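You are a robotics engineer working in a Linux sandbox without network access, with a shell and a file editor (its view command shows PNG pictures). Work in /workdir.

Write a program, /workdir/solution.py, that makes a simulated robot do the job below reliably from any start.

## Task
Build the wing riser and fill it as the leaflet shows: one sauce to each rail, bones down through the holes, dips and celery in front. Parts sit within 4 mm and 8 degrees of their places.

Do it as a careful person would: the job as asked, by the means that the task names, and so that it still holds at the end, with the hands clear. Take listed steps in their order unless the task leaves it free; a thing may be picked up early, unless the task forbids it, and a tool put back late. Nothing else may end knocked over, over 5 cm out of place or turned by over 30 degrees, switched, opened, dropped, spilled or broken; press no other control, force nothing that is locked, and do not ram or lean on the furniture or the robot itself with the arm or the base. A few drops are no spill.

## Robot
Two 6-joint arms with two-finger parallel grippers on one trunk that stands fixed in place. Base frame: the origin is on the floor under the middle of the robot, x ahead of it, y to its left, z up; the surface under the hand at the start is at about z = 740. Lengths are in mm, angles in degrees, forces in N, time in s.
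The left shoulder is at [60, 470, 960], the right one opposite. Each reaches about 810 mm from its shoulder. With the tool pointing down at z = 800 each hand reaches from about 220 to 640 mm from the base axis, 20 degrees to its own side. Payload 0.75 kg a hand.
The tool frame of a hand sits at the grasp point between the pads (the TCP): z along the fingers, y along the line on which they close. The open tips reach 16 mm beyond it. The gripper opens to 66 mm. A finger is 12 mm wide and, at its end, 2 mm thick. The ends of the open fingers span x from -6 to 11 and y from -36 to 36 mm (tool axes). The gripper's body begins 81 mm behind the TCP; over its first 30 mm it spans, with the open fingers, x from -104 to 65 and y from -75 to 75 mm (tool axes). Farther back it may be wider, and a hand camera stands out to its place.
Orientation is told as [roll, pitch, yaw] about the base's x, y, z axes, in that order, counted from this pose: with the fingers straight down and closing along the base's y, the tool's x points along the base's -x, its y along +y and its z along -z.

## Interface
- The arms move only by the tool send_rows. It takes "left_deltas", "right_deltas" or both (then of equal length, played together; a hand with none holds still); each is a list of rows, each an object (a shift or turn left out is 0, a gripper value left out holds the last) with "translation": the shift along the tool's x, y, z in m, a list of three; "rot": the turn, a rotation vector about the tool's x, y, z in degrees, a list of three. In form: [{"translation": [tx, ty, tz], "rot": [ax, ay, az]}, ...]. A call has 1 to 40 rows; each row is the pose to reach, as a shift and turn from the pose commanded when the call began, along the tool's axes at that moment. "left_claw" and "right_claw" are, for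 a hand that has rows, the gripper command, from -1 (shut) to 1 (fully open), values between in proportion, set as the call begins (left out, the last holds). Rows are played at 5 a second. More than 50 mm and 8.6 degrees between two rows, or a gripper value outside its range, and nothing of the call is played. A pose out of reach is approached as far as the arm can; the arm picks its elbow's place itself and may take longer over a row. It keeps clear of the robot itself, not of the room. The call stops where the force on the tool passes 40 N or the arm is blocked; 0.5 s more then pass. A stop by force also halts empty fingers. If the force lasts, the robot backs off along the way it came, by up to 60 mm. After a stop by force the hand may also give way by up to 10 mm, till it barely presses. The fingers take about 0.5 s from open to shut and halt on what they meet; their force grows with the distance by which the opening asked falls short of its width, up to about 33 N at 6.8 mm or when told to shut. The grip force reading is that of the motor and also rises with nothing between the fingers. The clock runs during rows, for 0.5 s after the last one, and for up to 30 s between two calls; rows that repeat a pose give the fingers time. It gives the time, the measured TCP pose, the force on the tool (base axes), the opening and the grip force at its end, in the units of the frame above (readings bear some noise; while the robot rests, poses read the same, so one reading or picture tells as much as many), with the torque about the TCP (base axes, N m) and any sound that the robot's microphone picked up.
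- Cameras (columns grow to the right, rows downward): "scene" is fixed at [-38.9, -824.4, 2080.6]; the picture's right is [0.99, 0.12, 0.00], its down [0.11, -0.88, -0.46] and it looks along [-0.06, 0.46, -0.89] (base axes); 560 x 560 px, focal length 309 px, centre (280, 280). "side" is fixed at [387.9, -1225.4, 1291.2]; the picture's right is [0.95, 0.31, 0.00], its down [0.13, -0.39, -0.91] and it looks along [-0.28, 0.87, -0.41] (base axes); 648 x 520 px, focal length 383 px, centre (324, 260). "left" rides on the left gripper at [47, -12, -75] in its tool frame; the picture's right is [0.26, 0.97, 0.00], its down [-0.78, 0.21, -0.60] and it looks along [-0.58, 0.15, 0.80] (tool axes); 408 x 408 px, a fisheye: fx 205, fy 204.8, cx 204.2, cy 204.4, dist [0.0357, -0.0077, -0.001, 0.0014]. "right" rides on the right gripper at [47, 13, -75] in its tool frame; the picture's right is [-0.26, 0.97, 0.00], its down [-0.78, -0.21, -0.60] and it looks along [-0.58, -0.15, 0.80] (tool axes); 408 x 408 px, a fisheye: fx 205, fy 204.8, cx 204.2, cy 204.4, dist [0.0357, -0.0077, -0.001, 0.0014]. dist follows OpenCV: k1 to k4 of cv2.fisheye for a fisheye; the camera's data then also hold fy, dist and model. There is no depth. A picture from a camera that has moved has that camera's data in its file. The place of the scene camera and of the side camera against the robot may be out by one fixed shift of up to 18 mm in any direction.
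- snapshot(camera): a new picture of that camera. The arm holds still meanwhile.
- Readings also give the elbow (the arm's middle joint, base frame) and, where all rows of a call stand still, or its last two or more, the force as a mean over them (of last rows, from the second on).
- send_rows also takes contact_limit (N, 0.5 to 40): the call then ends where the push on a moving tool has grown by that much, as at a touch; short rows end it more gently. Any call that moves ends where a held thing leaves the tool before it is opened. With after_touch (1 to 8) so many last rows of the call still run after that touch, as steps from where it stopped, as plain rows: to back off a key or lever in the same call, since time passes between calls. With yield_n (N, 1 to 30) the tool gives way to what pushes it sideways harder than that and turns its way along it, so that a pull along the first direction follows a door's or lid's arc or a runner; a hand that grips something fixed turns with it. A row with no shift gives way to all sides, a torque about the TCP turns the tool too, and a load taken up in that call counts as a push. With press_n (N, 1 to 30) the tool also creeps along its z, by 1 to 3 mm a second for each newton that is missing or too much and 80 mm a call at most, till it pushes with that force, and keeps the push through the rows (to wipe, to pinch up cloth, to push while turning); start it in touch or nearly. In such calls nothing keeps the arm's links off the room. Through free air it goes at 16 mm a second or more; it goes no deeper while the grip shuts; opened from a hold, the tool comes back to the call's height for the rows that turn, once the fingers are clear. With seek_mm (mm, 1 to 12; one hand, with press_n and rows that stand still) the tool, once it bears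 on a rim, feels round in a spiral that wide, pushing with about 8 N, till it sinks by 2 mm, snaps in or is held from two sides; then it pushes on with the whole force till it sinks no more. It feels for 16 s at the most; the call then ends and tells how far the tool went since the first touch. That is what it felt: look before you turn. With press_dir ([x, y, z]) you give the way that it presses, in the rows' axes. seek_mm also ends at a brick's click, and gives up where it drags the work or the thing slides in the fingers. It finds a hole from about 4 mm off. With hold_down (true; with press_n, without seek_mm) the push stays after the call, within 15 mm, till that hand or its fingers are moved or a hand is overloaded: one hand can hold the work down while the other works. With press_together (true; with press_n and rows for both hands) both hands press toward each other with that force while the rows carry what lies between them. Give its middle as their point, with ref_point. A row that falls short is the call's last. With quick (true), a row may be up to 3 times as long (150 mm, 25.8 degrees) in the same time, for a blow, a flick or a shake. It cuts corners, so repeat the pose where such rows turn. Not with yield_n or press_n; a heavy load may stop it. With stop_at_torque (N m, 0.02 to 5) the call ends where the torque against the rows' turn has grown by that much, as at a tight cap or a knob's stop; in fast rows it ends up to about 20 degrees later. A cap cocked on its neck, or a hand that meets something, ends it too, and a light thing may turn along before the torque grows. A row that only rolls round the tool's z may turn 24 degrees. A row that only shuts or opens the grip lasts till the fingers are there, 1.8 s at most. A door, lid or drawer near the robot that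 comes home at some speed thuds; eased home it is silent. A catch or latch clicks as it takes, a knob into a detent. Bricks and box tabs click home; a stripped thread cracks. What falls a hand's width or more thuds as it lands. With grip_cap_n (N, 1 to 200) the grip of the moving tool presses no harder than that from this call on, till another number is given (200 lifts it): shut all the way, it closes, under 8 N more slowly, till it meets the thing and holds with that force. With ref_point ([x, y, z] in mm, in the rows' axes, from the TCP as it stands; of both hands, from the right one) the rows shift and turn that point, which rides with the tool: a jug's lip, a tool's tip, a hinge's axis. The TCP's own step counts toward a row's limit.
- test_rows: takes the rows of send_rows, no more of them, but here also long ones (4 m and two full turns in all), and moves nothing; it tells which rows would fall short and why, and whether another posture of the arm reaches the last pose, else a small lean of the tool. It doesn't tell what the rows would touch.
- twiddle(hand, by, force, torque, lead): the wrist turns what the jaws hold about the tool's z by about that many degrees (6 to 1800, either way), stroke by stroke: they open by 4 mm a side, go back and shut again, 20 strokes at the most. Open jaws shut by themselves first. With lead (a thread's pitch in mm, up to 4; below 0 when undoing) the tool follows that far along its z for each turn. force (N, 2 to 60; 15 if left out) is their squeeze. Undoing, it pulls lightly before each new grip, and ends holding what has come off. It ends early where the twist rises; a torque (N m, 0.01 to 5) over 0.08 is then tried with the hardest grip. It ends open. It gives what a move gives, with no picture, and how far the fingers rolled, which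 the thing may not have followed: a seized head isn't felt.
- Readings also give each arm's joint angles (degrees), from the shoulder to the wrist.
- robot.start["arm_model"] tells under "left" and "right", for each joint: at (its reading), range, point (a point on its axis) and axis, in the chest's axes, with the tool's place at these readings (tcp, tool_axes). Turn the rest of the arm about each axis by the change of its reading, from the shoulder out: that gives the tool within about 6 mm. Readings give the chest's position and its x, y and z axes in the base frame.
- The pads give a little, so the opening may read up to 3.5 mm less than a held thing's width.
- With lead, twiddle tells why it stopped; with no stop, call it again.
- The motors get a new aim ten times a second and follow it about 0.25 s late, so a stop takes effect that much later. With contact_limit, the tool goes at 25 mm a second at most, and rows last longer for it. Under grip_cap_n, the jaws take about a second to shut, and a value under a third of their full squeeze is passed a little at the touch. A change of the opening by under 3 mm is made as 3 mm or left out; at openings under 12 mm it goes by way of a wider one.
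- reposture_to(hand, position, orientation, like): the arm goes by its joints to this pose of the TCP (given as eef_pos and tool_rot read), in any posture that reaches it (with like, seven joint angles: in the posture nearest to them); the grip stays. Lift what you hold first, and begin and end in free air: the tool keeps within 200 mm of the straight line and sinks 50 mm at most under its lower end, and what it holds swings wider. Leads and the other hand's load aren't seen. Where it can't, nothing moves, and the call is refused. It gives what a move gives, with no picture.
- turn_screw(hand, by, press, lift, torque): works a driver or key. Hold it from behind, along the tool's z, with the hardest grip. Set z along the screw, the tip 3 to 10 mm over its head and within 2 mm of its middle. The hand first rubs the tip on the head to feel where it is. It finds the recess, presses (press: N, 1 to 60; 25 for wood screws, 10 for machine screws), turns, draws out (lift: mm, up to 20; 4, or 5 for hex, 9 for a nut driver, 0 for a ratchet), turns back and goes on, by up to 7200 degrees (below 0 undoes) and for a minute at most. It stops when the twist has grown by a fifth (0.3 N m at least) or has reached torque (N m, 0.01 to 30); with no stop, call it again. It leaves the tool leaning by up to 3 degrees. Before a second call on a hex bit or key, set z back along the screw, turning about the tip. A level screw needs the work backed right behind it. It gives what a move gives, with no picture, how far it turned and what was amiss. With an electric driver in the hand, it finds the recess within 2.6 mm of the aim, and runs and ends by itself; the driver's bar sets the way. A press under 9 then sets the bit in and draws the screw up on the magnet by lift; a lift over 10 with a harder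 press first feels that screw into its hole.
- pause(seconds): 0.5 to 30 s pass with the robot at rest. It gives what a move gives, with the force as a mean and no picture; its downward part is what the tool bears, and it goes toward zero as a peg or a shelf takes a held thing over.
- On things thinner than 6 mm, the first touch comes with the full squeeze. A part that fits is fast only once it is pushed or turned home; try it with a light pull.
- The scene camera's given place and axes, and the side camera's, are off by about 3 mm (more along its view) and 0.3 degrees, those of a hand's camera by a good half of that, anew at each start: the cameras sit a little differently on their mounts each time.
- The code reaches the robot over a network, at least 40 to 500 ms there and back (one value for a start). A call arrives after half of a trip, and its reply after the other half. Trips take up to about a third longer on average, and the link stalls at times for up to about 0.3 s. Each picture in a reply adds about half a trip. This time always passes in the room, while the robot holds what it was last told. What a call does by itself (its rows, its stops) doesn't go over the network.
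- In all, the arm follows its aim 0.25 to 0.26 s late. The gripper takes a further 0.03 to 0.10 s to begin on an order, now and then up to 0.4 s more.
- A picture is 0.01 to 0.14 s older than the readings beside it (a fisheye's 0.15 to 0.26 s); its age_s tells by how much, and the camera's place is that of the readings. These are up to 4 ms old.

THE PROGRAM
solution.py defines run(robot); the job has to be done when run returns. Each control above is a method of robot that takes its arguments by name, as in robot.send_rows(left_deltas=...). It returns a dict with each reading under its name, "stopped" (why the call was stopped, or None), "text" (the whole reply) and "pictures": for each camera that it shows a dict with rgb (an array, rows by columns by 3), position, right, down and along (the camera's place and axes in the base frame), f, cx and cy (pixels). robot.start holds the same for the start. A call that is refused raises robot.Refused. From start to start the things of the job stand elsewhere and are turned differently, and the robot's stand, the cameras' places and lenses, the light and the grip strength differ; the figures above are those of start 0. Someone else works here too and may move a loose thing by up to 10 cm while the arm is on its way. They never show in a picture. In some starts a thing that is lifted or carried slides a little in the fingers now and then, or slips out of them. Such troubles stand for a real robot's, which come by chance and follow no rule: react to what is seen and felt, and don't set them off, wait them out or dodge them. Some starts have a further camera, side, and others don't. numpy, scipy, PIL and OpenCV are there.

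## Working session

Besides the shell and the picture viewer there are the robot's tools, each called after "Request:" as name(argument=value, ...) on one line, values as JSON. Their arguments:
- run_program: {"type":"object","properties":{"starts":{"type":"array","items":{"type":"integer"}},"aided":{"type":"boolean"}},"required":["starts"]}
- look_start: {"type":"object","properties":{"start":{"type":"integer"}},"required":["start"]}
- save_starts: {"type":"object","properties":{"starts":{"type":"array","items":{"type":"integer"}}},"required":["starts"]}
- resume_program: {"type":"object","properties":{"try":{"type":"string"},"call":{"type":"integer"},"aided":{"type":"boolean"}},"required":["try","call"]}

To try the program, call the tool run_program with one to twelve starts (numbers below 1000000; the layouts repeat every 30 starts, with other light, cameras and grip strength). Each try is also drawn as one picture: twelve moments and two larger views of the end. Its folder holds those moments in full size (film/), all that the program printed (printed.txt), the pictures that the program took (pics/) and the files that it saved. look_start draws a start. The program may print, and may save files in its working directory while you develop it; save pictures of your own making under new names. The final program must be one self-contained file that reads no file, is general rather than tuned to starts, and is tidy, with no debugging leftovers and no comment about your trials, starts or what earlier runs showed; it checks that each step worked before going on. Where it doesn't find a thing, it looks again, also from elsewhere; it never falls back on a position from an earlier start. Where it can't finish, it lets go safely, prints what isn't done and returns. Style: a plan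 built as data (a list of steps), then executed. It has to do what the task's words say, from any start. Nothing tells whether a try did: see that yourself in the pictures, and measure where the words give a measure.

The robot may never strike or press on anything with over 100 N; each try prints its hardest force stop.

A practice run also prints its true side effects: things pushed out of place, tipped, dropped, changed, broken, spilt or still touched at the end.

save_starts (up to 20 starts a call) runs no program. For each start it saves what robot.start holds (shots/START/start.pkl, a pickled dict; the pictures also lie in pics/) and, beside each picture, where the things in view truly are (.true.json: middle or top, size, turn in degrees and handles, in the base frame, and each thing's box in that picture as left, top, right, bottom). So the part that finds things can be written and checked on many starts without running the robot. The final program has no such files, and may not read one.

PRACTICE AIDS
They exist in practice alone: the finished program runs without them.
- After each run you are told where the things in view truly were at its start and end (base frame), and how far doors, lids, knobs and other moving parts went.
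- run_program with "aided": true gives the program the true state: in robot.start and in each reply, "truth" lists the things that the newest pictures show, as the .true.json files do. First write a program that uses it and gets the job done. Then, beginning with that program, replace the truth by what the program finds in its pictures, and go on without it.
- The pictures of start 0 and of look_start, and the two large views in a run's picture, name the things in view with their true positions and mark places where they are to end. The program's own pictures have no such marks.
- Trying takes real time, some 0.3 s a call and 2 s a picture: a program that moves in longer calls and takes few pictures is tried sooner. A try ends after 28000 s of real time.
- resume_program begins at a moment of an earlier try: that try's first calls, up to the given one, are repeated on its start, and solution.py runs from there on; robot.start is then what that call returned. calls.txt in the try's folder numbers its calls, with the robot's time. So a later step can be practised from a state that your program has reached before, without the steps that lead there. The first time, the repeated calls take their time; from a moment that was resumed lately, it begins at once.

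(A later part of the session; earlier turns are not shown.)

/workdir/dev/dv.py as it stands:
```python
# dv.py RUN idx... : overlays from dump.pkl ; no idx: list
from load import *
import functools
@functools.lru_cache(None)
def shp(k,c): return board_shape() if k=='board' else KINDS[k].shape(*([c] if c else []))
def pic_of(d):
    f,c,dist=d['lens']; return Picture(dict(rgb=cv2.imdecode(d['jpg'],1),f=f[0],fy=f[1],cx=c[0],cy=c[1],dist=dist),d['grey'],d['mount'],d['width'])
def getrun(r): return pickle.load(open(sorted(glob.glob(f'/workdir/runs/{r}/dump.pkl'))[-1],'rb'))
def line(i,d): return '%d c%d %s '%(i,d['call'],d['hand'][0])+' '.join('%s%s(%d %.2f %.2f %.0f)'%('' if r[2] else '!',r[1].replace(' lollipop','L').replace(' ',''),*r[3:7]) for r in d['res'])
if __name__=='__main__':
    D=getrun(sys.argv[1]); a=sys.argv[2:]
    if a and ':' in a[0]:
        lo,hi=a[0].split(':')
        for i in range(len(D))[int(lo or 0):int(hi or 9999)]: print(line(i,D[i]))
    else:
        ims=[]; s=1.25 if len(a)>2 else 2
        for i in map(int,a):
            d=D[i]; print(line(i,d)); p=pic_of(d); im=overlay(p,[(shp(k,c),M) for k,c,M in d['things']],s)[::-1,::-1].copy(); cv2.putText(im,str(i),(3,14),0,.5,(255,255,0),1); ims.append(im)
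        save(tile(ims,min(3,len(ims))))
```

Request:
run_program(starts=[60,61,64,65,71,72,73,75,77,78,83,85])

```text
start 60: the program ran to its end; ended at 681 s after 391 calls; force stops 0; side effects: none; picture: runs/021_start60/film.png
truly, at the start (base frame, mm): wing riser board middle [499.0, 7.0, 752.0], turned -93.0 degrees; drip pan middle [415.0, 268.0, 752.0], turned -90.0 degrees; stepped side middle [419.0, 427.0, 802.0], turned -90.0 degrees; stepped side middle [419.0, 383.0, 802.0], turned -90.0 degrees; wing rail middle [520.0, 315.0, 757.0], turned -90.0 degrees; buffalo chicken lollipop middle [501.0, -248.0, 760.0], turned -92.0 degrees; buffalo chicken lollipop middle [599.0, -312.0, 760.0], turned -92.0 degrees; buffalo chicken lollipop middle [404.0, -184.0, 760.0], turned -92.0 degrees; wing rail middle [576.0, 315.0, 757.0], turned -90.0 degrees; barbecue chicken lollipop middle [603.0, -192.0, 760.0], turned -92.0 degrees; barbecue chicken lollipop middle [401.0, -244.0, 760.0], turned -92.0 degrees; barbecue chicken lollipop middle [499.0, -308.0, 760.0], turned -92.0 degrees; wing rail middle [632.0, 315.0, 757.0], turned -90.0 degrees; lemon chicken lollipop middle [399.0, -304.0, 760.0], turned -92.0 degrees; lemon chicken lollipop middle [503.0, -188.0, 760.0], turned -92.0 degrees; lemon chicken lollipop middle [601.0, -251.0, 760.0], turned -92.0 degrees
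truly, at the end (base frame, mm): wing riser board middle [499.0, 7.0, 752.0], turned -93.0 degrees; drip pan middle [539.0, 4.0, 768.0], turned 87.0 degrees; stepped side middle [535.0, -93.0, 806.0], turned -93.0 degrees; stepped side middle [545.0, 103.0, 806.0], turned -93.0 degrees; wing rail middle [494.0, 7.0, 815.0], turned 87.0 degrees; buffalo chicken lollipop middle [501.0, -248.0, 760.0], turned -92.0 degrees; buffalo chicken lollipop middle [599.0, -312.0, 760.0], turned -92.0 degrees; buffalo chicken lollipop middle [404.0, -184.0, 760.0], turned -92.0 degrees; wing rail middle [539.0, 4.0, 835.0], turned -93.0 degrees; barbecue chicken lollipop middle [603.0, -192.0, 760.0], turned -92.0 degrees; barbecue chicken lollipop middle [401.0, -244.0, 760.0], turned -92.0 degrees; barbecue chicken lollipop middle [499.0, -308.0, 760.0], turned -92.0 degrees; wing rail middle [677.0, 307.0, 753.0], turned -92.0 degrees; lemon chicken lollipop middle [399.0, -304.0, 760.0], turned -92.0 degrees; lemon chicken lollipop middle [503.0, -188.0, 760.0], turned -92.0 degrees; lemon chicken lollipop middle [601.0, -251.0, 760.0], turned -92.0 degrees
Stopped: no hand can bring the rail to its place.
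Not done: rail, yellow lollipop, yellow lollipop, yellow lollipop, brown lollipop, brown lollipop, brown lollipop, red lollipop, red lollipop, red lollipop, pale cup, red cup, green cup, celery, celery.
c391 p151 t681 cpu47 ['5:the fingers miss the rail', '5:the fingers miss the rail', '5:the rail is not where it was', '5:no hand can bring the rail to its place', '5:no hand can bring the rail to its place', '5:no hand can bring the rail to its place', '5:no hand can bring the rail to its place']

start 61: the program ran to its end; ended at 1431 s after 1137 calls; force stops 0; side effects: none; picture: runs/021_start61/film.png
truly, at the start (base frame, mm): wing riser board middle [508.0, -35.0, 752.0], turned -89.0 degrees; drip pan middle [419.0, 222.0, 752.0], turned -90.0 degrees; stepped side middle [425.0, 381.0, 802.0], turned -90.0 degrees; stepped side middle [424.0, 337.0, 802.0], turned -90.0 degrees; wing rail middle [525.0, 268.0, 757.0], turned -90.0 degrees; buffalo chicken lollipop middle [508.0, -312.0, 760.0], turned -95.0 degrees; buffalo chicken lollipop middle [602.0, -380.0, 760.0], turned -95.0 degrees; buffalo chicken lollipop middle [414.0, -243.0, 760.0], turned -95.0 degrees; wing rail middle [581.0, 268.0, 757.0], turned -90.0 degrees; barbecue chicken lollipop middle [613.0, -261.0, 760.0], turned -95.0 degrees; barbecue chicken lollipop middle [408.0, -303.0, 760.0], turned -95.0 degrees; barbecue chicken lollipop middle [503.0, -371.0, 760.0], turned -95.0 degrees; wing rail middle [637.0, 267.0, 757.0], turned -90.0 degrees; lemon chicken lollipop middle [403.0, -362.0, 760.0], turned -95.0 degrees; lemon chicken lollipop middle [513.0, -252.0, 760.0], turned -95.0 degrees; lemon chicken lollipop middle [608.0, -320.0, 760.0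], turned -95.0 degrees
truly, at the end (base frame, mm): wing riser board middle [508.0, -37.0, 752.0], turned -88.0 degrees; drip pan middle [549.0, -37.0, 768.0], turned 92.0 degrees; stepped side middle [550.0, -134.0, 806.0], turned -89.0 degrees; stepped side middle [546.0, 62.0, 806.0], turned -89.0 degrees; wing rail middle [501.0, -36.0, 815.0], turned -89.0 degrees; buffalo chicken lollipop middle [502.0, -36.0, 817.0], turned -87.0 degrees; buffalo chicken lollipop middle [500.0, 21.0, 817.0], turned 76.0 degrees; buffalo chicken lollipop middle [503.0, -94.0, 817.0], turned -107.0 degrees; wing rail middle [547.0, -36.0, 835.0], turned -89.0 degrees; barbecue chicken lollipop middle [546.0, 22.0, 837.0], turned 51.0 degrees; barbecue chicken lollipop middle [549.0, -93.0, 837.0], turned -86.0 degrees; barbecue chicken lollipop middle [548.0, -35.0, 837.0], turned -87.0 degrees; wing rail middle [594.0, -35.0, 855.0], turned -89.0 degrees; lemon chicken lollipop middle [595.0, -93.0, 857.0], turned -84.0 degrees; lemon chicken lollipop middle [594.0, -35.0, 857.0], turned -85.0 degrees; lemon chicken lollipop middle [593.0, 23.0, 857.0], turned 60.0 degrees
Stopped: no hand can bring the celery to its place.
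Not done: celery.
c1137 p429 t1431 cpu243 ['4:the left arm was stopped: stopped in row 4 (left hand): the held thing', '4:the fingers miss the rail', "4:the rail doesn't sit in its place", '4:the rail is not where it was', '5:the rail is not where it was', '19:no hand can bring the celery to its place', '19:no hand can bring the celery to its place', '19:no hand can bring the celery to its place']

start 64: the program ran to its end; ended at 2133 s after 1367 calls; force stops 0; side effects: none; picture: runs/021_start64/film.png
truly, at the start (base frame, mm): wing riser board middle [502.0, 3.0, 752.0], turned -179.0 degrees; drip pan middle [415.0, 268.0, 752.0], turned -90.0 degrees; stepped side middle [419.0, 427.0, 802.0], turned -90.0 degrees; stepped side middle [419.0, 383.0, 802.0], turned -90.0 degrees; wing rail middle [520.0, 315.0, 757.0], turned -90.0 degrees; buffalo chicken lollipop middle [506.0, -249.0, 760.0], turned -90.0 degrees; buffalo chicken lollipop middle [606.0, -308.0, 760.0], turned -90.0 degrees; buffalo chicken lollipop middle [405.0, -190.0, 760.0], turned -90.0 degrees; wing rail middle [576.0, 315.0, 757.0], turned -90.0 degrees; barbecue chicken lollipop middle [605.0, -188.0, 760.0], turned -90.0 degrees; barbecue chicken lollipop middle [406.0, -249.0, 760.0], turned -90.0 degrees; barbecue chicken lollipop middle [506.0, -309.0, 760.0], turned -90.0 degrees; wing rail middle [632.0, 315.0, 757.0], turned -90.0 degrees; lemon chicken lollipop middle [406.0, -309.0, 760.0], turned -90.0 degrees; lemon chicken lollipop middle [505.0, -189.0, 760.0], turned -90.0 degrees; lemon chicken lollipop middle [606.0, -248.0, 760.0], turned -90.0 degrees
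truly, at the end (base frame, mm): wing riser board middle [502.0, 3.0, 752.0], turned -179.0 degrees; drip pan middle [502.0, -38.0, 768.0], turned 1.0 degrees; stepped side middle [601.0, -36.0, 806.0], turned -179.0 degrees; stepped side middle [404.0, -39.0, 806.0], turned -179.0 degrees; wing rail middle [502.0, 8.0, 815.0], turned 1.0 degrees; buffalo chicken lollipop middle [502.0, 8.0, 817.0], turned 15.0 degrees; buffalo chicken lollipop middle [593.0, 156.0, 753.0], turned -127.0 degrees; buffalo chicken lollipop middle [445.0, 7.0, 817.0], turned -117.0 degrees; wing rail middle [503.0, -39.0, 835.0], turned 1.0 degrees; barbecue chicken lollipop middle [561.0, -37.0, 837.0], turned 1.0 degrees; barbecue chicken lollipop middle [444.0, -39.0, 837.0], turned -120.0 degrees; barbecue chicken lollipop middle [502.0, -38.0, 837.0], turned 22.0 degrees; wing rail middle [503.0, -84.0, 855.0], turned -180.0 degrees; lemon chicken lollipop middle [445.0, -84.0, 857.0], turned -122.0 degrees; lemon chicken lollipop middle [503.0, -84.0, 857.0], turned -30.0 degrees; lemon chicken lollipop middle [562.0, -82.0, 857.0], turned -7.0 degrees
Stopped: no hand can bring the red lollipop to its place.
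Not done: red lollipop, celery.
c1367 p536 t2133 cpu164 ["12:the red lollipop doesn't sit in its place", '15:the pale cup is not where it was', '18:the left arm was stopped: stopped in row 5 (left hand): the held thing', '18:no hand can bring the red lollipop to its place', '18:no hand can bring the red lollipop to its place', '18:no hand can bring the red lollipop to its place', '18:no hand can bring the red lollipop to its place', '18:no hand can bring the red lollipop to its place']

start 65: the program ran to its end; ended at 1560 s after 1114 calls; force stops 0; side effects: wings buffalo broken; picture: runs/021_start65/film.png
truly, at the start (base frame, mm): wing riser board middle [512.0, 10.0, 752.0], turned -90.0 degrees; drip pan middle [415.0, 268.0, 752.0], turned -90.0 degrees; stepped side middle [419.0, 427.0, 802.0], turned -90.0 degrees; stepped side middle [419.0, 383.0, 802.0], turned -90.0 degrees; wing rail middle [520.0, 315.0, 757.0], turned -90.0 degrees; buffalo chicken lollipop middle [501.0, -262.0, 760.0], turned -85.0 degrees; buffalo chicken lollipop middle [605.0, -314.0, 760.0], turned -85.0 degrees; buffalo chicken lollipop middle [396.0, -210.0, 760.0], turned -85.0 degrees; wing rail middle [576.0, 315.0, 757.0], turned -90.0 degrees; barbecue chicken lollipop middle [596.0, -195.0, 760.0], turned -85.0 degrees; barbecue chicken lollipop middle [401.0, -270.0, 760.0], turned -85.0 degrees; barbecue chicken lollipop middle [506.0, -322.0, 760.0], turned -85.0 degrees; wing rail middle [632.0, 315.0, 757.0], turned -90.0 degrees; lemon chicken lollipop middle [406.0, -330.0, 760.0], turned -85.0 degrees; lemon chicken lollipop middle [496.0, -202.0, 760.0], turned -85.0 degrees; lemon chicken lollipop middle [600.0, -254.0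, 760.0], turned -85.0 degrees
truly, at the end (base frame, mm): wing riser board middle [514.0, 11.0, 752.0], turned -90.0 degrees; drip pan middle [555.0, 10.0, 768.0], turned 90.0 degrees; stepped side middle [553.0, 110.0, 806.0], turned -90.0 degrees; stepped side middle [554.0, -86.0, 806.0], turned -90.0 degrees; wing rail middle [507.0, 11.0, 815.0], turned 90.0 degrees; buffalo chicken lollipop middle [507.0, 11.0, 817.0], turned -77.0 degrees; buffalo chicken lollipop middle [507.0, 69.0, 816.0], turned 78.0 degrees; buffalo chicken lollipop middle [507.0, -46.0, 817.0], turned -89.0 degrees; wing rail middle [554.0, 11.0, 835.0], turned -90.0 degrees; barbecue chicken lollipop middle [554.0, 69.0, 837.0], turned 92.0 degrees; barbecue chicken lollipop middle [554.0, -46.0, 837.0], turned -89.0 degrees; barbecue chicken lollipop middle [555.0, 12.0, 837.0], turned -80.0 degrees; wing rail middle [600.0, 13.0, 855.0], turned -90.0 degrees; lemon chicken lollipop middle [601.0, -45.0, 857.0], turned -90.0 degrees; lemon chicken lollipop middle [601.0, 13.0, 857.0], turned -87.0 degrees; lemon chicken lollipop middle [600.0, 71.0, 857.0], turned 32.0 degrees
The wing riser is built and filled.
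c1114 p458 t1559 cpu114 []

start 71: the program ran to its end; ended at 579 s after 351 calls; force stops 0; side effects: none; picture: runs/021_start71/film.png
truly, at the start (base frame, mm): wing riser board middle [448.0, 109.0, 752.0], turned -92.0 degrees; drip pan middle [365.0, 368.0, 752.0], turned -90.0 degrees; stepped side middle [369.0, 527.0, 802.0], turned -90.0 degrees; stepped side middle [369.0, 483.0, 802.0], turned -90.0 degrees; wing rail middle [470.0, 415.0, 757.0], turned -90.0 degrees; buffalo chicken lollipop middle [455.0, -159.0, 760.0], turned -89.0 degrees; buffalo chicken lollipop middle [556.0, -216.0, 760.0], turned -89.0 degrees; buffalo chicken lollipop middle [353.0, -101.0, 760.0], turned -89.0 degrees; wing rail middle [526.0, 415.0, 757.0], turned -90.0 degrees; barbecue chicken lollipop middle [553.0, -96.0, 760.0], turned -89.0 degrees; barbecue chicken lollipop middle [355.0, -161.0, 760.0], turned -89.0 degrees; barbecue chicken lollipop middle [456.0, -218.0, 760.0], turned -89.0 degrees; wing rail middle [582.0, 415.0, 757.0], turned -90.0 degrees; lemon chicken lollipop middle [356.0, -221.0, 760.0], turned -89.0 degrees; lemon chicken lollipop middle [453.0, -98.0, 760.0], turned -89.0 degrees; lemon chicken lollipop middle [555.0, -156.0, 760.0], turned -89.0 degrees
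truly, at the end (base frame, mm): wing riser board middle [446.0, 109.0, 752.0], turned -92.0 degrees; drip pan middle [487.0, 108.0, 768.0], turned 89.0 degrees; stepped side middle [489.0, 206.0, 806.0], turned -92.0 degrees; stepped side middle [483.0, 10.0, 806.0], turned -92.0 degrees; wing rail middle [441.0, 108.0, 815.0], turned -92.0 degrees; buffalo chicken lollipop middle [455.0, -159.0, 760.0], turned -89.0 degrees; buffalo chicken lollipop middle [556.0, -216.0, 760.0], turned -89.0 degrees; buffalo chicken lollipop middle [353.0, -101.0, 760.0], turned -89.0 degrees; wing rail middle [486.0, 108.0, 835.0], turned -92.0 degrees; barbecue chicken lollipop middle [553.0, -96.0, 760.0], turned -89.0 degrees; barbecue chicken lollipop middle [355.0, -161.0, 760.0], turned -89.0 degrees; barbecue chicken lollipop middle [456.0, -218.0, 760.0], turned -89.0 degrees; wing rail middle [629.0, 427.0, 754.0], turned -102.0 degrees; lemon chicken lollipop middle [356.0, -221.0, 760.0], turned -89.0 degrees; lemon chicken lollipop middle [453.0, -98.0, 760.0], turned -89.0 degrees; lemon chicken lollipop middle [555.0, -156.0, 760.0], turned -89.0 degrees
Stopped: no hand can bring the rail to its place.
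Not done: rail, yellow lollipop, yellow lollipop, yellow lollipop, brown lollipop, brown lollipop, brown lollipop, red lollipop, red lollipop, red lollipop, pale cup, red cup, green cup, celery, celery.
c351 p126 t579 cpu52 ['5:the fingers miss the rail', '5:the fingers miss the rail', '5:the fingers miss the rail', '5:the rail is not where it was', '5:no hand can bring the rail to its place', '5:no hand can bring the rail to its place', '5:no hand can bring the rail to its place']

start 72: the program ran to its end; ended at 523 s after 368 calls; force stops 0; side effects: none; picture: runs/021_start72/film.png
truly, at the start (base frame, mm): wing riser board middle [558.0, 57.0, 752.0], turned -92.0 degrees; drip pan middle [465.0, 328.0, 752.0], turned -93.0 degrees; stepped side middle [477.0, 486.0, 802.0], turned -93.0 degrees; stepped side middle [475.0, 442.0, 802.0], turned -93.0 degrees; wing rail middle [572.0, 369.0, 757.0], turned -93.0 degrees; buffalo chicken lollipop middle [545.0, -217.0, 760.0], turned -89.0 degrees; buffalo chicken lollipop middle [646.0, -275.0, 760.0], turned -89.0 degrees; buffalo chicken lollipop middle [443.0, -160.0, 760.0], turned -89.0 degrees; wing rail middle [628.0, 367.0, 757.0], turned -93.0 degrees; barbecue chicken lollipop middle [643.0, -155.0, 760.0], turned -89.0 degrees; barbecue chicken lollipop middle [445.0, -219.0, 760.0], turned -89.0 degrees; barbecue chicken lollipop middle [546.0, -277.0, 760.0], turned -89.0 degrees; wing rail middle [684.0, 364.0, 757.0], turned -93.0 degrees; lemon chicken lollipop middle [446.0, -279.0, 760.0], turned -89.0 degrees; lemon chicken lollipop middle [543.0, -157.0, 760.0], turned -89.0 degrees; lemon chicken lollipop middle [645.0, -214.0, 760.0], turned -89.0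 degrees
truly, at the end (base frame, mm): wing riser board middle [559.0, 57.0, 752.0], turned -92.0 degrees; drip pan middle [599.0, 55.0, 768.0], turned 88.0 degrees; stepped side middle [602.0, 154.0, 806.0], turned -92.0 degrees; stepped side middle [596.0, -42.0, 806.0], turned -92.0 degrees; wing rail middle [553.0, 57.0, 815.0], turned 88.0 degrees; buffalo chicken lollipop middle [545.0, -217.0, 760.0], turned -89.0 degrees; buffalo chicken lollipop middle [646.0, -275.0, 760.0], turned -89.0 degrees; buffalo chicken lollipop middle [443.0, -160.0, 760.0], turned -89.0 degrees; wing rail middle [690.0, 361.0, 757.0], turned -95.0 degrees; barbecue chicken lollipop middle [643.0, -155.0, 760.0], turned -89.0 degrees; barbecue chicken lollipop middle [445.0, -219.0, 760.0], turned -89.0 degrees; barbecue chicken lollipop middle [546.0, -277.0, 760.0], turned -89.0 degrees; wing rail middle [732.0, 358.0, 752.0], turned -93.0 degrees; lemon chicken lollipop middle [446.0, -279.0, 760.0], turned -89.0 degrees; lemon chicken lollipop middle [543.0, -157.0, 760.0], turned -89.0 degrees; lemon chicken lollipop middle [645.0, -214.0, 760.0], turned -89.0 degrees
Stopped: no hand can bring the rail to its place.
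Not done: rail, rail, yellow lollipop, yellow lollipop, yellow lollipop, brown lollipop, brown lollipop, brown lollipop, red lollipop, red lollipop, red lollipop, pale cup, red cup, green cup, celery, celery.
c368 p141 t523 cpu40 ['4:the fingers miss the rail', '4:the fingers miss the rail', '4:the fingers miss the rail', '4:no hand can bring the rail to its place', '4:no hand can bring the rail to its place', '4:no hand can bring the rail to its place', '4:no hand can bring the rail to its place']

start 73: the program ran to its end; ended at 699 s after 473 calls; force stops 0; side effects: none; picture: runs/021_start73/film.png
truly, at the start (base frame, mm): wing riser board middle [518.0, -22.0, 752.0], turned -88.0 degrees; drip pan middle [465.0, 268.0, 752.0], turned -90.0 degrees; stepped side middle [469.0, 427.0, 802.0], turned -90.0 degrees; stepped side middle [469.0, 383.0, 802.0], turned -90.0 degrees; wing rail middle [570.0, 315.0, 757.0], turned -90.0 degrees; buffalo chicken lollipop middle [540.0, -275.0, 760.0], turned -88.0 degrees; buffalo chicken lollipop middle [642.0, -332.0, 760.0], turned -88.0 degrees; buffalo chicken lollipop middle [438.0, -218.0, 760.0], turned -88.0 degrees; wing rail middle [626.0, 315.0, 757.0], turned -90.0 degrees; barbecue chicken lollipop middle [638.0, -212.0, 760.0], turned -88.0 degrees; barbecue chicken lollipop middle [440.0, -278.0, 760.0], turned -88.0 degrees; barbecue chicken lollipop middle [542.0, -335.0, 760.0], turned -88.0 degrees; wing rail middle [682.0, 315.0, 757.0], turned -90.0 degrees; lemon chicken lollipop middle [442.0, -337.0, 760.0], turned -88.0 degrees; lemon chicken lollipop middle [538.0, -215.0, 760.0], turned -88.0 degrees; lemon chicken lollipop middle [640.0, -272.0, 760.0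], turned -88.0 degrees
truly, at the end (base frame, mm): wing riser board middle [523.0, -19.0, 752.0], turned -87.0 degrees; drip pan middle [565.0, -18.0, 768.0], turned 93.0 degrees; stepped side middle [568.0, -114.0, 806.0], turned -87.0 degrees; stepped side middle [558.0, 81.0, 806.0], turned -87.0 degrees; wing rail middle [517.0, -20.0, 815.0], turned -87.0 degrees; buffalo chicken lollipop middle [540.0, -275.0, 760.0], turned -88.0 degrees; buffalo chicken lollipop middle [642.0, -332.0, 760.0], turned -88.0 degrees; buffalo chicken lollipop middle [438.0, -218.0, 760.0], turned -88.0 degrees; wing rail middle [563.0, -17.0, 835.0], turned -87.0 degrees; barbecue chicken lollipop middle [638.0, -212.0, 760.0], turned -88.0 degrees; barbecue chicken lollipop middle [440.0, -278.0, 760.0], turned -88.0 degrees; barbecue chicken lollipop middle [542.0, -335.0, 760.0], turned -88.0 degrees; wing rail middle [742.0, 307.0, 745.0], turned -91.0 degrees; lemon chicken lollipop middle [442.0, -337.0, 760.0], turned -88.0 degrees; lemon chicken lollipop middle [538.0, -215.0, 760.0], turned -88.0 degrees; lemon chicken lollipop middle [640.0, -272.0, 760.0], turned -88.0 degrees
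Stopped: no hand can bring the rail to its place.
Not done: rail, yellow lollipop, yellow lollipop, yellow lollipop, brown lollipop, brown lollipop, brown lollipop, red lollipop, red lollipop, red lollipop, pale cup, red cup, green cup, celery, celery.
c473 p184 t699 cpu48 ['5:the fingers miss the rail', '5:the fingers miss the rail', '5:the fingers miss the rail', '5:the rail is not where it was', '5:no hand can bring the rail to its place', '5:no hand can bring the rail to its place', '5:no hand can bring the rail to its place']

start 75: the program ran to its end; ended at 174 s after 118 calls; force stops 0; side effects: none; picture: runs/021_start75/film.png
truly, at the start (base frame, mm): wing riser board middle [522.0, 117.0, 752.0], turned -89.0 degrees; drip pan middle [472.0, 367.0, 752.0], turned -89.0 degrees; stepped side middle [474.0, 526.0, 802.0], turned -89.0 degrees; stepped side middle [475.0, 482.0, 802.0], turned -89.0 degrees; wing rail middle [576.0, 415.0, 757.0], turned -89.0 degrees; buffalo chicken lollipop middle [557.0, -141.0, 760.0], turned -89.0 degrees; buffalo chicken lollipop middle [658.0, -199.0, 760.0], turned -89.0 degrees; buffalo chicken lollipop middle [456.0, -83.0, 760.0], turned -89.0 degrees; wing rail middle [632.0, 416.0, 757.0], turned -89.0 degrees; barbecue chicken lollipop middle [656.0, -79.0, 760.0], turned -89.0 degrees; barbecue chicken lollipop middle [457.0, -143.0, 760.0], turned -89.0 degrees; barbecue chicken lollipop middle [558.0, -201.0, 760.0], turned -89.0 degrees; wing rail middle [688.0, 417.0, 757.0], turned -89.0 degrees; lemon chicken lollipop middle [458.0, -203.0, 760.0], turned -89.0 degrees; lemon chicken lollipop middle [556.0, -81.0, 760.0], turned -89.0 degrees; lemon chicken lollipop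 middle [657.0, -139.0, 760.0], turned -89.0 degrees
truly, at the end (base frame, mm): wing riser board middle [522.0, 117.0, 752.0], turned -89.0 degrees; drip pan middle [564.0, 119.0, 768.0], turned 91.0 degrees; stepped side middle [474.0, 526.0, 802.0], turned -89.0 degrees; stepped side middle [475.0, 482.0, 802.0], turned -89.0 degrees; wing rail middle [576.0, 415.0, 757.0], turned -89.0 degrees; buffalo chicken lollipop middle [557.0, -141.0, 760.0], turned -89.0 degrees; buffalo chicken lollipop middle [658.0, -199.0, 760.0], turned -89.0 degrees; buffalo chicken lollipop middle [456.0, -83.0, 760.0], turned -89.0 degrees; wing rail middle [632.0, 416.0, 757.0], turned -89.0 degrees; barbecue chicken lollipop middle [656.0, -79.0, 760.0], turned -89.0 degrees; barbecue chicken lollipop middle [457.0, -143.0, 760.0], turned -89.0 degrees; barbecue chicken lollipop middle [558.0, -201.0, 760.0], turned -89.0 degrees; wing rail middle [688.0, 417.0, 757.0], turned -89.0 degrees; lemon chicken lollipop middle [458.0, -203.0, 760.0], turned -89.0 degrees; lemon chicken lollipop middle [556.0, -81.0, 760.0], turned -89.0 degrees; lemon chicken lollipop middle [657.0, -139.0, 760.0], turned -89.0 degrees
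Stopped: no hand can bring the pan to its place.
Not done: pan, side, side, rail, rail, rail, yellow lollipop, yellow lollipop, yellow lollipop, brown lollipop, brown lollipop, brown lollipop, red lollipop, red lollipop, red lollipop, pale cup, red cup, green cup, celery, celery.
c118 p34 t174 cpu24 ['0:the left arm was stopped: stopped in row 10 (left hand): the held thin', '0:no hand can bring the pan to its place', '0:no hand can bring the pan to its place', '0:no hand can bring the pan to its place', '0:no hand can bring the pan to its place', '0:no hand can bring the pan to its place', '0:no hand can bring the pan to its place']

start 77: the program ran to its end; ended at 636 s after 483 calls; force stops 0; side effects: none; picture: runs/021_start77/film.png
truly, at the start (base frame, mm): wing riser board middle [554.0, 56.0, 752.0], turned -88.0 degrees; drip pan middle [465.0, 318.0, 752.0], turned -90.0 degrees; stepped side middle [469.0, 477.0, 802.0], turned -90.0 degrees; stepped side middle [469.0, 433.0, 802.0], turned -90.0 degrees; wing rail middle [570.0, 365.0, 757.0], turned -90.0 degrees; buffalo chicken lollipop middle [542.0, -195.0, 760.0], turned -90.0 degrees; buffalo chicken lollipop middle [642.0, -254.0, 760.0], turned -90.0 degrees; buffalo chicken lollipop middle [441.0, -136.0, 760.0], turned -90.0 degrees; wing rail middle [626.0, 365.0, 757.0], turned -90.0 degrees; barbecue chicken lollipop middle [641.0, -134.0, 760.0], turned -90.0 degrees; barbecue chicken lollipop middle [441.0, -195.0, 760.0], turned -90.0 degrees; barbecue chicken lollipop middle [542.0, -255.0, 760.0], turned -90.0 degrees; wing rail middle [682.0, 365.0, 757.0], turned -90.0 degrees; lemon chicken lollipop middle [442.0, -255.0, 760.0], turned -90.0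 degrees; lemon chicken lollipop middle [541.0, -135.0, 760.0], turned -90.0 degrees; lemon chicken lollipop middle [641.0, -194.0, 760.0], turned -90.0 degrees
truly, at the end (base frame, mm): wing riser board middle [558.0, 56.0, 752.0], turned -88.0 degrees; drip pan middle [599.0, 57.0, 768.0], turned 93.0 degrees; stepped side middle [594.0, 156.0, 806.0], turned -88.0 degrees; stepped side middle [601.0, -40.0, 806.0], turned -88.0 degrees; wing rail middle [552.0, 55.0, 815.0], turned 92.0 degrees; buffalo chicken lollipop middle [542.0, -195.0, 760.0], turned -90.0 degrees; buffalo chicken lollipop middle [642.0, -254.0, 760.0], turned -90.0 degrees; buffalo chicken lollipop middle [441.0, -136.0, 760.0], turned -90.0 degrees; wing rail middle [597.0, 57.0, 835.0], turned -88.0 degrees; barbecue chicken lollipop middle [641.0, -134.0, 760.0], turned -90.0 degrees; barbecue chicken lollipop middle [441.0, -195.0, 760.0], turned -90.0 degrees; barbecue chicken lollipop middle [542.0, -255.0, 760.0], turned -90.0 degrees; wing rail middle [735.0, 350.0, 753.0], turned -100.0 degrees; lemon chicken lollipop middle [442.0, -255.0, 760.0], turned -90.0 degrees; lemon chicken lollipop middle [541.0, -135.0, 760.0], turned -90.0 degrees; lemon chicken lollipop middle [641.0, -194.0, 760.0], turned -90.0 degrees
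Stopped: no hand can bring the rail to its place.
Not done: rail, yellow lollipop, yellow lollipop, yellow lollipop, brown lollipop, brown lollipop, brown lollipop, red lollipop, red lollipop, red lollipop, pale cup, red cup, green cup, celery, celery.
c483 p180 t636 cpu49 ['1:the board is not where it was', '5:the fingers miss the rail', '5:the fingers miss the rail', '5:the fingers miss the rail', '5:the fingers miss the rail', '5:the fingers miss the rail', '5:the rail is not where it was', '5:no hand can bring the rail to its place']

start 78: the program ran to its end; ended at 1113 s after 1044 calls; force stops 0; side effects: none; picture: runs/021_start78/film.png
truly, at the start (base frame, mm): wing riser board middle [493.0, -43.0, 752.0], turned -91.0 degrees; drip pan middle [415.0, 218.0, 752.0], turned -90.0 degrees; stepped side middle [419.0, 377.0, 802.0], turned -90.0 degrees; stepped side middle [419.0, 333.0, 802.0], turned -90.0 degrees; wing rail middle [520.0, 265.0, 757.0], turned -90.0 degrees; buffalo chicken lollipop middle [500.0, -304.0, 760.0], turned -88.0 degrees; buffalo chicken lollipop middle [602.0, -362.0, 760.0], turned -88.0 degrees; buffalo chicken lollipop middle [399.0, -247.0, 760.0], turned -88.0 degrees; wing rail middle [576.0, 265.0, 757.0], turned -90.0 degrees; barbecue chicken lollipop middle [599.0, -242.0, 760.0], turned -88.0 degrees; barbecue chicken lollipop middle [400.0, -307.0, 760.0], turned -88.0 degrees; barbecue chicken lollipop middle [502.0, -364.0, 760.0], turned -88.0 degrees; wing rail middle [632.0, 265.0, 757.0], turned -90.0 degrees; lemon chicken lollipop middle [402.0, -367.0, 760.0], turned -88.0 degrees; lemon chicken lollipop middle [499.0, -244.0, 760.0], turned -88.0 degrees; lemon chicken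 lollipop middle [600.0, -301.0, 760.0], turned -88.0 degrees
truly, at the end (base frame, mm): wing riser board middle [493.0, -43.0, 752.0], turned -91.0 degrees; drip pan middle [534.0, -45.0, 768.0], turned 88.0 degrees; stepped side middle [535.0, 54.0, 806.0], turned -91.0 degrees; stepped side middle [532.0, -142.0, 806.0], turned -92.0 degrees; wing rail middle [488.0, -43.0, 815.0], turned -91.0 degrees; buffalo chicken lollipop middle [500.0, -304.0, 760.0], turned -88.0 degrees; buffalo chicken lollipop middle [602.0, -362.0, 760.0], turned -88.0 degrees; buffalo chicken lollipop middle [399.0, -247.0, 760.0], turned -88.0 degrees; wing rail middle [534.0, -44.0, 835.0], turned -91.0 degrees; barbecue chicken lollipop middle [599.0, -242.0, 760.0], turned -88.0 degrees; barbecue chicken lollipop middle [400.0, -307.0, 760.0], turned -88.0 degrees; barbecue chicken lollipop middle [502.0, -364.0, 760.0], turned -88.0 degrees; wing rail middle [632.0, 266.0, 757.0], turned -90.0 degrees; lemon chicken lollipop middle [402.0, -367.0, 760.0], turned -88.0 degrees; lemon chicken lollipop middle [499.0, -244.0, 760.0], turned -88.0 degrees; lemon chicken lollipop middle [600.0, -301.0, 760.0], turned -88.0 degrees
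Stopped: the rail doesn't go into its place.
Not done: rail, yellow lollipop, yellow lollipop, yellow lollipop, brown lollipop, brown lollipop, brown lollipop, red lollipop, red lollipop, red lollipop, pale cup, red cup, green cup, celery, celery.
c1044 p530 t1112 cpu106 ["0:the pan doesn't go into its place", "5:the rail doesn't go into its place", "5:the rail doesn't go into its place", "5:the rail doesn't go into its place", "5:the rail doesn't go into its place", "5:the rail doesn't go into its place", "5:the rail doesn't go into its place", "5:the rail doesn't go into its place"]

start 83: the program ran to its end; ended at 1398 s after 1084 calls; force stops 0; side effects: none; picture: runs/021_start83/film.png
truly, at the start (base frame, mm): wing riser board middle [512.0, -40.0, 752.0], turned -90.0 degrees; drip pan middle [415.0, 218.0, 752.0], turned -90.0 degrees; stepped side middle [419.0, 377.0, 802.0], turned -90.0 degrees; stepped side middle [419.0, 333.0, 802.0], turned -90.0 degrees; wing rail middle [520.0, 265.0, 757.0], turned -90.0 degrees; buffalo chicken lollipop middle [497.0, -304.0, 760.0], turned -84.0 degrees; buffalo chicken lollipop middle [602.0, -354.0, 760.0], turned -84.0 degrees; buffalo chicken lollipop middle [391.0, -254.0, 760.0], turned -84.0 degrees; wing rail middle [576.0, 265.0, 757.0], turned -90.0 degrees; barbecue chicken lollipop middle [590.0, -235.0, 760.0], turned -84.0 degrees; barbecue chicken lollipop middle [397.0, -314.0, 760.0], turned -84.0 degrees; barbecue chicken lollipop middle [502.0, -364.0, 760.0], turned -84.0 degrees; wing rail middle [632.0, 265.0, 757.0], turned -90.0 degrees; lemon chicken lollipop middle [403.0, -373.0, 760.0], turned -84.0 degrees; lemon chicken lollipop middle [491.0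, -244.0, 760.0], turned -84.0 degrees; lemon chicken lollipop middle [596.0, -294.0, 760.0], turned -84.0 degrees
truly, at the end (base frame, mm): wing riser board middle [514.0, -42.0, 752.0], turned -90.0 degrees; drip pan middle [554.0, -41.0, 768.0], turned 90.0 degrees; stepped side middle [553.0, -140.0, 806.0], turned -90.0 degrees; stepped side middle [554.0, 56.0, 806.0], turned -90.0 degrees; wing rail middle [507.0, -41.0, 815.0], turned -90.0 degrees; buffalo chicken lollipop middle [507.0, -41.0, 817.0], turned -88.0 degrees; buffalo chicken lollipop middle [507.0, 16.0, 817.0], turned 75.0 degrees; buffalo chicken lollipop middle [507.0, -99.0, 817.0], turned -91.0 degrees; wing rail middle [553.0, -42.0, 835.0], turned -90.0 degrees; barbecue chicken lollipop middle [553.0, 15.0, 837.0], turned 47.0 degrees; barbecue chicken lollipop middle [553.0, -100.0, 837.0], turned -90.0 degrees; barbecue chicken lollipop middle [554.0, -43.0, 837.0], turned -91.0 degrees; wing rail middle [599.0, -41.0, 855.0], turned -90.0 degrees; lemon chicken lollipop middle [599.0, -99.0, 857.0], turned -91.0 degrees; lemon chicken lollipop middle [600.0, -41.0, 857.0], turned -86.0 degrees; lemon chicken lollipop middle [600.0, 16.0, 857.0], turned 49.0 degrees
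Stopped: no hand can bring the celery to its place.
Not done: celery, celery.
c1084 p450 t1398 cpu120 ["12:the red lollipop doesn't sit in its place", "18:the celery doesn't sit in its place", '18:no hand can bring the celery to its place', '18:no hand can bring the celery to its place', '18:no hand can bring the celery to its place', '18:no hand can bring the celery to its place', '18:no hand can bring the celery to its place', '18:no hand can bring the celery to its place']

start 85: the program ran to its end; ended at 432 s after 306 calls; force stops 0; side effects: none; picture: runs/021_start85/film.png
truly, at the start (base frame, mm): wing riser board middle [509.0, 31.0, 752.0], turned -91.0 degrees; drip pan middle [465.0, 318.0, 752.0], turned -90.0 degrees; stepped side middle [469.0, 477.0, 802.0], turned -90.0 degrees; stepped side middle [469.0, 433.0, 802.0], turned -90.0 degrees; wing rail middle [570.0, 365.0, 757.0], turned -90.0 degrees; buffalo chicken lollipop middle [556.0, -225.0, 760.0], turned -87.0 degrees; buffalo chicken lollipop middle [659.0, -279.0, 760.0], turned -87.0 degrees; buffalo chicken lollipop middle [452.0, -171.0, 760.0], turned -87.0 degrees; wing rail middle [626.0, 365.0, 757.0], turned -90.0 degrees; barbecue chicken lollipop middle [652.0, -159.0, 760.0], turned -87.0 degrees; barbecue chicken lollipop middle [456.0, -230.0, 760.0], turned -87.0 degrees; barbecue chicken lollipop middle [559.0, -284.0, 760.0], turned -87.0 degrees; wing rail middle [682.0, 365.0, 757.0], turned -90.0 degrees; lemon chicken lollipop middle [459.0, -290.0, 760.0], turned -87.0 degrees; lemon chicken lollipop middle [552.0, -165.0, 760.0], turned -87.0 degrees; lemon chicken lollipop middle [655.0, -218.0, 760.0], turned -87.0 degrees
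truly, at the end (base frame, mm): wing riser board middle [510.0, 30.0, 752.0], turned -91.0 degrees; drip pan middle [507.0, -3.0, 772.0], turned 91.0 degrees; stepped side middle [469.0, 477.0, 802.0], turned -90.0 degrees; stepped side middle [469.0, 433.0, 802.0], turned -90.0 degrees; wing rail middle [570.0, 365.0, 757.0], turned -90.0 degrees; buffalo chicken lollipop middle [556.0, -225.0, 760.0], turned -87.0 degrees; buffalo chicken lollipop middle [659.0, -279.0, 760.0], turned -87.0 degrees; buffalo chicken lollipop middle [452.0, -171.0, 760.0], turned -87.0 degrees; wing rail middle [626.0, 365.0, 757.0], turned -90.0 degrees; barbecue chicken lollipop middle [652.0, -159.0, 760.0], turned -87.0 degrees; barbecue chicken lollipop middle [456.0, -230.0, 760.0], turned -87.0 degrees; barbecue chicken lollipop middle [559.0, -284.0, 760.0], turned -87.0 degrees; wing rail middle [682.0, 365.0, 757.0], turned -90.0 degrees; lemon chicken lollipop middle [459.0, -290.0, 760.0], turned -87.0 degrees; lemon chicken lollipop middle [552.0, -165.0, 760.0], turned -87.0 degrees; lemon chicken lollipop middle [655.0, -218.0, 760.0], turned -87.0 degrees
Stopped: no hand can bring the pan to its place.
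Not done: pan, side, side, rail, rail, rail, yellow lollipop, yellow lollipop, yellow lollipop, brown lollipop, brown lollipop, brown lollipop, red lollipop, red lollipop, red lollipop, pale cup, red cup, green cup, celery, celery.
c306 p124 t432 cpu34 ["0:the pan doesn't go into its place", "0:the pan doesn't go into its place", '0:the pan is not where it was', '0:no hand can bring the pan to its place', '0:no hand can bring the pan to its place', '0:no hand can bring the pan to its place', '0:no hand can bring the pan to its place']
```

```bash
cd /workdir; for s in 60 72; do echo == $s; grep -v TEXT runs/021_start$s/log.txt | awk '/STEP 3 /{f=1} f' | cut -c1-150 | head -50; done
```

```text
== 60
#9 c261 p110 t450 cpu34 STEP 3 rail None
  c261 p110 t450 pick l cost 0.1 lean 30 at [ 0.   4.  11.9]
    c271 p113 t467 took w35.3 f33.1 local [ 0.  -0.1 -0.   0.3  0.   0.3]
  #10 c273 p114 t469 put l cost 0.0 tilt 0
    c284 p118 t494 over w off [ 1.1  0.5 22.5] rot [-0.1  0.2  0.6] w35.3 F[ 1. -1.  1.]
    c287 p120 t499 over w off [ 0.5  0.4 19.7] rot [ 0.1 -0.  -0.1] w35.3 F[ 2. -2.  2.]
    c290 p122 t503 DOWN w off [-0.6 -0.4  9.2] rot [0.  0.1 0.2] w35.3 F[ 2. -1.  2.]
    c293 p124 t507 DOWN w off [-0.2 -1.1  1. ] rot [-0.1 -0.3  0.2] w35.3 F[1. 0. 4.]
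    c300 p126 t522 free off [ 0.1 -0.7  0.7] rot [-0.1  0.1  0.2] w46.3 F[ 4. -3. -1.]
#11 c300 p126 t522 cpu38 STEP 4 rail None
  c300 p126 t522 pick l cost 0.4 lean 36 at [ 0.  34.7 11.5]
    c310 p129 t538 took w34.8 f33.3 local [-0.  -0.1 -0.   0.  -0.  -0.1]
  #12 c312 p130 t540 put l cost 0.1 tilt 0
    c322 p134 t560 over w off [-0.3  0.5 21.6] rot [ 0.2 -0.1  0. ] w34.8 F[2. 0. 0.]
    c325 p136 t564 DOWN w off [-1.2 -1.1  8. ] rot [-0.2  0.5  0.1] w34.8 F[-1.  1.  1.]
    c328 p138 t567 DOWN w off [-0.4 -1.7  0.6] rot [-0.2  0.2 -0. ] w34.8 F[ 2. -1.  4.]
    c334 p140 t581 free off [-0.5 -0.9  0.5] rot [-0.   0.2 -0.1] w45.8 F[ 5. -2. -2.]
#13 c334 p140 t581 cpu40 STEP 5 rail None
  c334 p140 t581 pick l cost 4.6 lean 30 at [-8.5 29.  17.8]
    c344 p143 t604 caught up rail
    c349 p143 t613 let go at w0.0
  #14 c351 p143 t617 TROUBLE the fingers miss the rail
#15 c351 p143 t617 cpu43 STEP 5 rail None
  c351 p143 t617 pick l cost 10.2 lean 30 at [-8.5 29.  17.8]
    c355 p144 t621 caught up rail
    c362 p146 t632 caught up rail
    c367 p146 t640 let go at w0.0
  #16 c369 p146 t645 TROUBLE the fingers miss the rail
#17 c369 p146 t645 cpu44 STEP 5 rail None
  c369 p146 t645 pick l cost 2.1 lean 30 at [ -2.5 -29.   21.3]
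  #18 c374 p147 t655 TROUBLE the rail is not where it was
  #19 c389 p151 t676 searched 0s [('rail', [-1.0, 23.0, -3.0, 680.0, 305.0, 749.0])] missing []
#20 c391 p151 t681 cpu46 STEP 5 rail None
  #21 c391 p151 t681 TROUBLE no hand can bring the rail to its place
#22 c391 p151 t681 cpu46 STEP 5 rail None
  #23 c391 p151 t681 TROUBLE no hand can bring the rail to its place
#24 c391 p151 t681 cpu46 STEP 5 rail None
  #25 c391 p151 t681 TROUBLE no hand can bring the rail to its place
#26 c391 p151 t681 cpu46 STEP 5 rail None
  #27 c391 p151 t681 TROUBLE no hand can bring the rail to its place
#28 c391 p151 t681 cpu46 STEP 5 rail None
== 72
#9 c268 p114 t379 cpu32 STEP 3 rail None
  c268 p114 t379 pick l cost 0.1 lean 30 at [ 0.   4.  11.9]
    c280 p117 t395 took w35.3 f27.5 local [ 0.  -0.   0.  -0.1 -0.  -1.1]
  #10 c282 p118 t396 put l cost 0.0 tilt 0
    c292 p122 t417 over w off [ 1.6 -1.2 24.6] rot [-0.3 -0.4  0.4] w35.3 F[ 1. -1.  0.]
    c295 p124 t421 over w off [-1.5  0.5 18.8] rot [0.2 0.  0.1] w35.3 F[ 3. -2.  0.]
    c298 p126 t425 over w off [ 0.9 -0.1 18.2] rot [0.2 0.1 0. ] w35.3 F[-4.  3.  0.]
    c301 p128 t428 DOWN w off [ 0.7 -1.4 12.5] rot [-0.2 -0.   0.1] w35.3 F[ 2. -1.  0.]
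    c304 p130 t431 DOWN w off [-0.  -1.6  0.6] rot [-0.  -0.2 -0.1] w35.3 F[ 3. -2.  2.]
    c310 p132 t443 free off [-0.2 -0.9  0.4] rot [-0.   0.3 -0.1] w46.3 F[ 6. -5. -0.]
#11 c310 p132 t443 cpu36 STEP 4 rail None
  c310 p132 t443 pick l cost 1.9 lean 30 at [  2.5 -29.   21.3]
    c320 p135 t457 caught up rail
    c325 p135 t465 let go at w0.0
  #12 c328 p135 t470 TROUBLE the fingers miss the rail
#13 c328 p135 t470 cpu36 STEP 4 rail None
  c328 p135 t470 pick l cost 4.7 lean 25 at [  1.5 -29.   21.4]
    c332 p136 t473 caught up rail
    c337 p138 t479 caught up rail
    c342 p138 t486 let go at w0.0
  #14 c345 p138 t491 TROUBLE the fingers miss the rail
#15 c345 p138 t491 cpu37 STEP 4 rail None
  c345 p138 t491 pick l cost 7.3 lean 30 at [  2.5 -29.   21.3]
    c349 p139 t494 caught up rail
    c353 p140 t500 caught up rail
    c358 p141 t505 caught up rail
    c363 p141 t512 let go at w0.0
  #16 c366 p141 t518 TROUBLE the fingers miss the rail
#17 c366 p141 t518 cpu38 STEP 4 rail None
  #18 c366 p141 t518 TROUBLE no hand can bring the rail to its place
#19 c366 p141 t518 cpu38 STEP 4 rail None
  #20 c366 p141 t518 TROUBLE no hand can bring the rail to its place
#21 c366 p141 t518 cpu39 STEP 4 rail None
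  #22 c366 p141 t518 TROUBLE no hand can bring the rail to its place
#23 c366 p141 t518 cpu39 STEP 4 rail None
  #24 c366 p141 t518 TROUBLE no hand can bring the rail to its place
#25 c366 p141 t518 cpu40 STEP 4 rail None
```

```bash
cd /workdir/dev; python3 dv.py 021_start60 140 141 142 144 145 146 | cut -c1-200
```

```text
140 c339 l board(18 0.72 0.78 1) rail(195 0.98 1.00 1) !side(0 0.00 0.00 0) !rail(0 0.00 0.00 0)
141 c341 l !board(7 0.86 0.61 0) rail(182 0.96 1.00 1) !side(0 0.00 0.00 0) !rail(0 0.00 0.00 0)
142 c344 l !board(0 0.00 0.00 0) !rail(70 0.23 0.80 5) rail(169 0.99 1.00 3) !side(0 0.00 0.00 0) !rail(0 0.00 0.00 0)
144 c359 l !board(6 0.67 0.45 0) rail(188 0.96 1.00 0) !side(0 0.00 0.00 0) !rail(0 0.00 0.00 0)
145 c362 l !board(0 0.00 0.00 0) !rail(76 0.17 0.71 3) rail(171 0.96 1.00 0) !side(0 0.00 0.00 0) !rail(0 0.00 0.00 0)
146 c374 l !rail(184 0.21 0.33 7)
```

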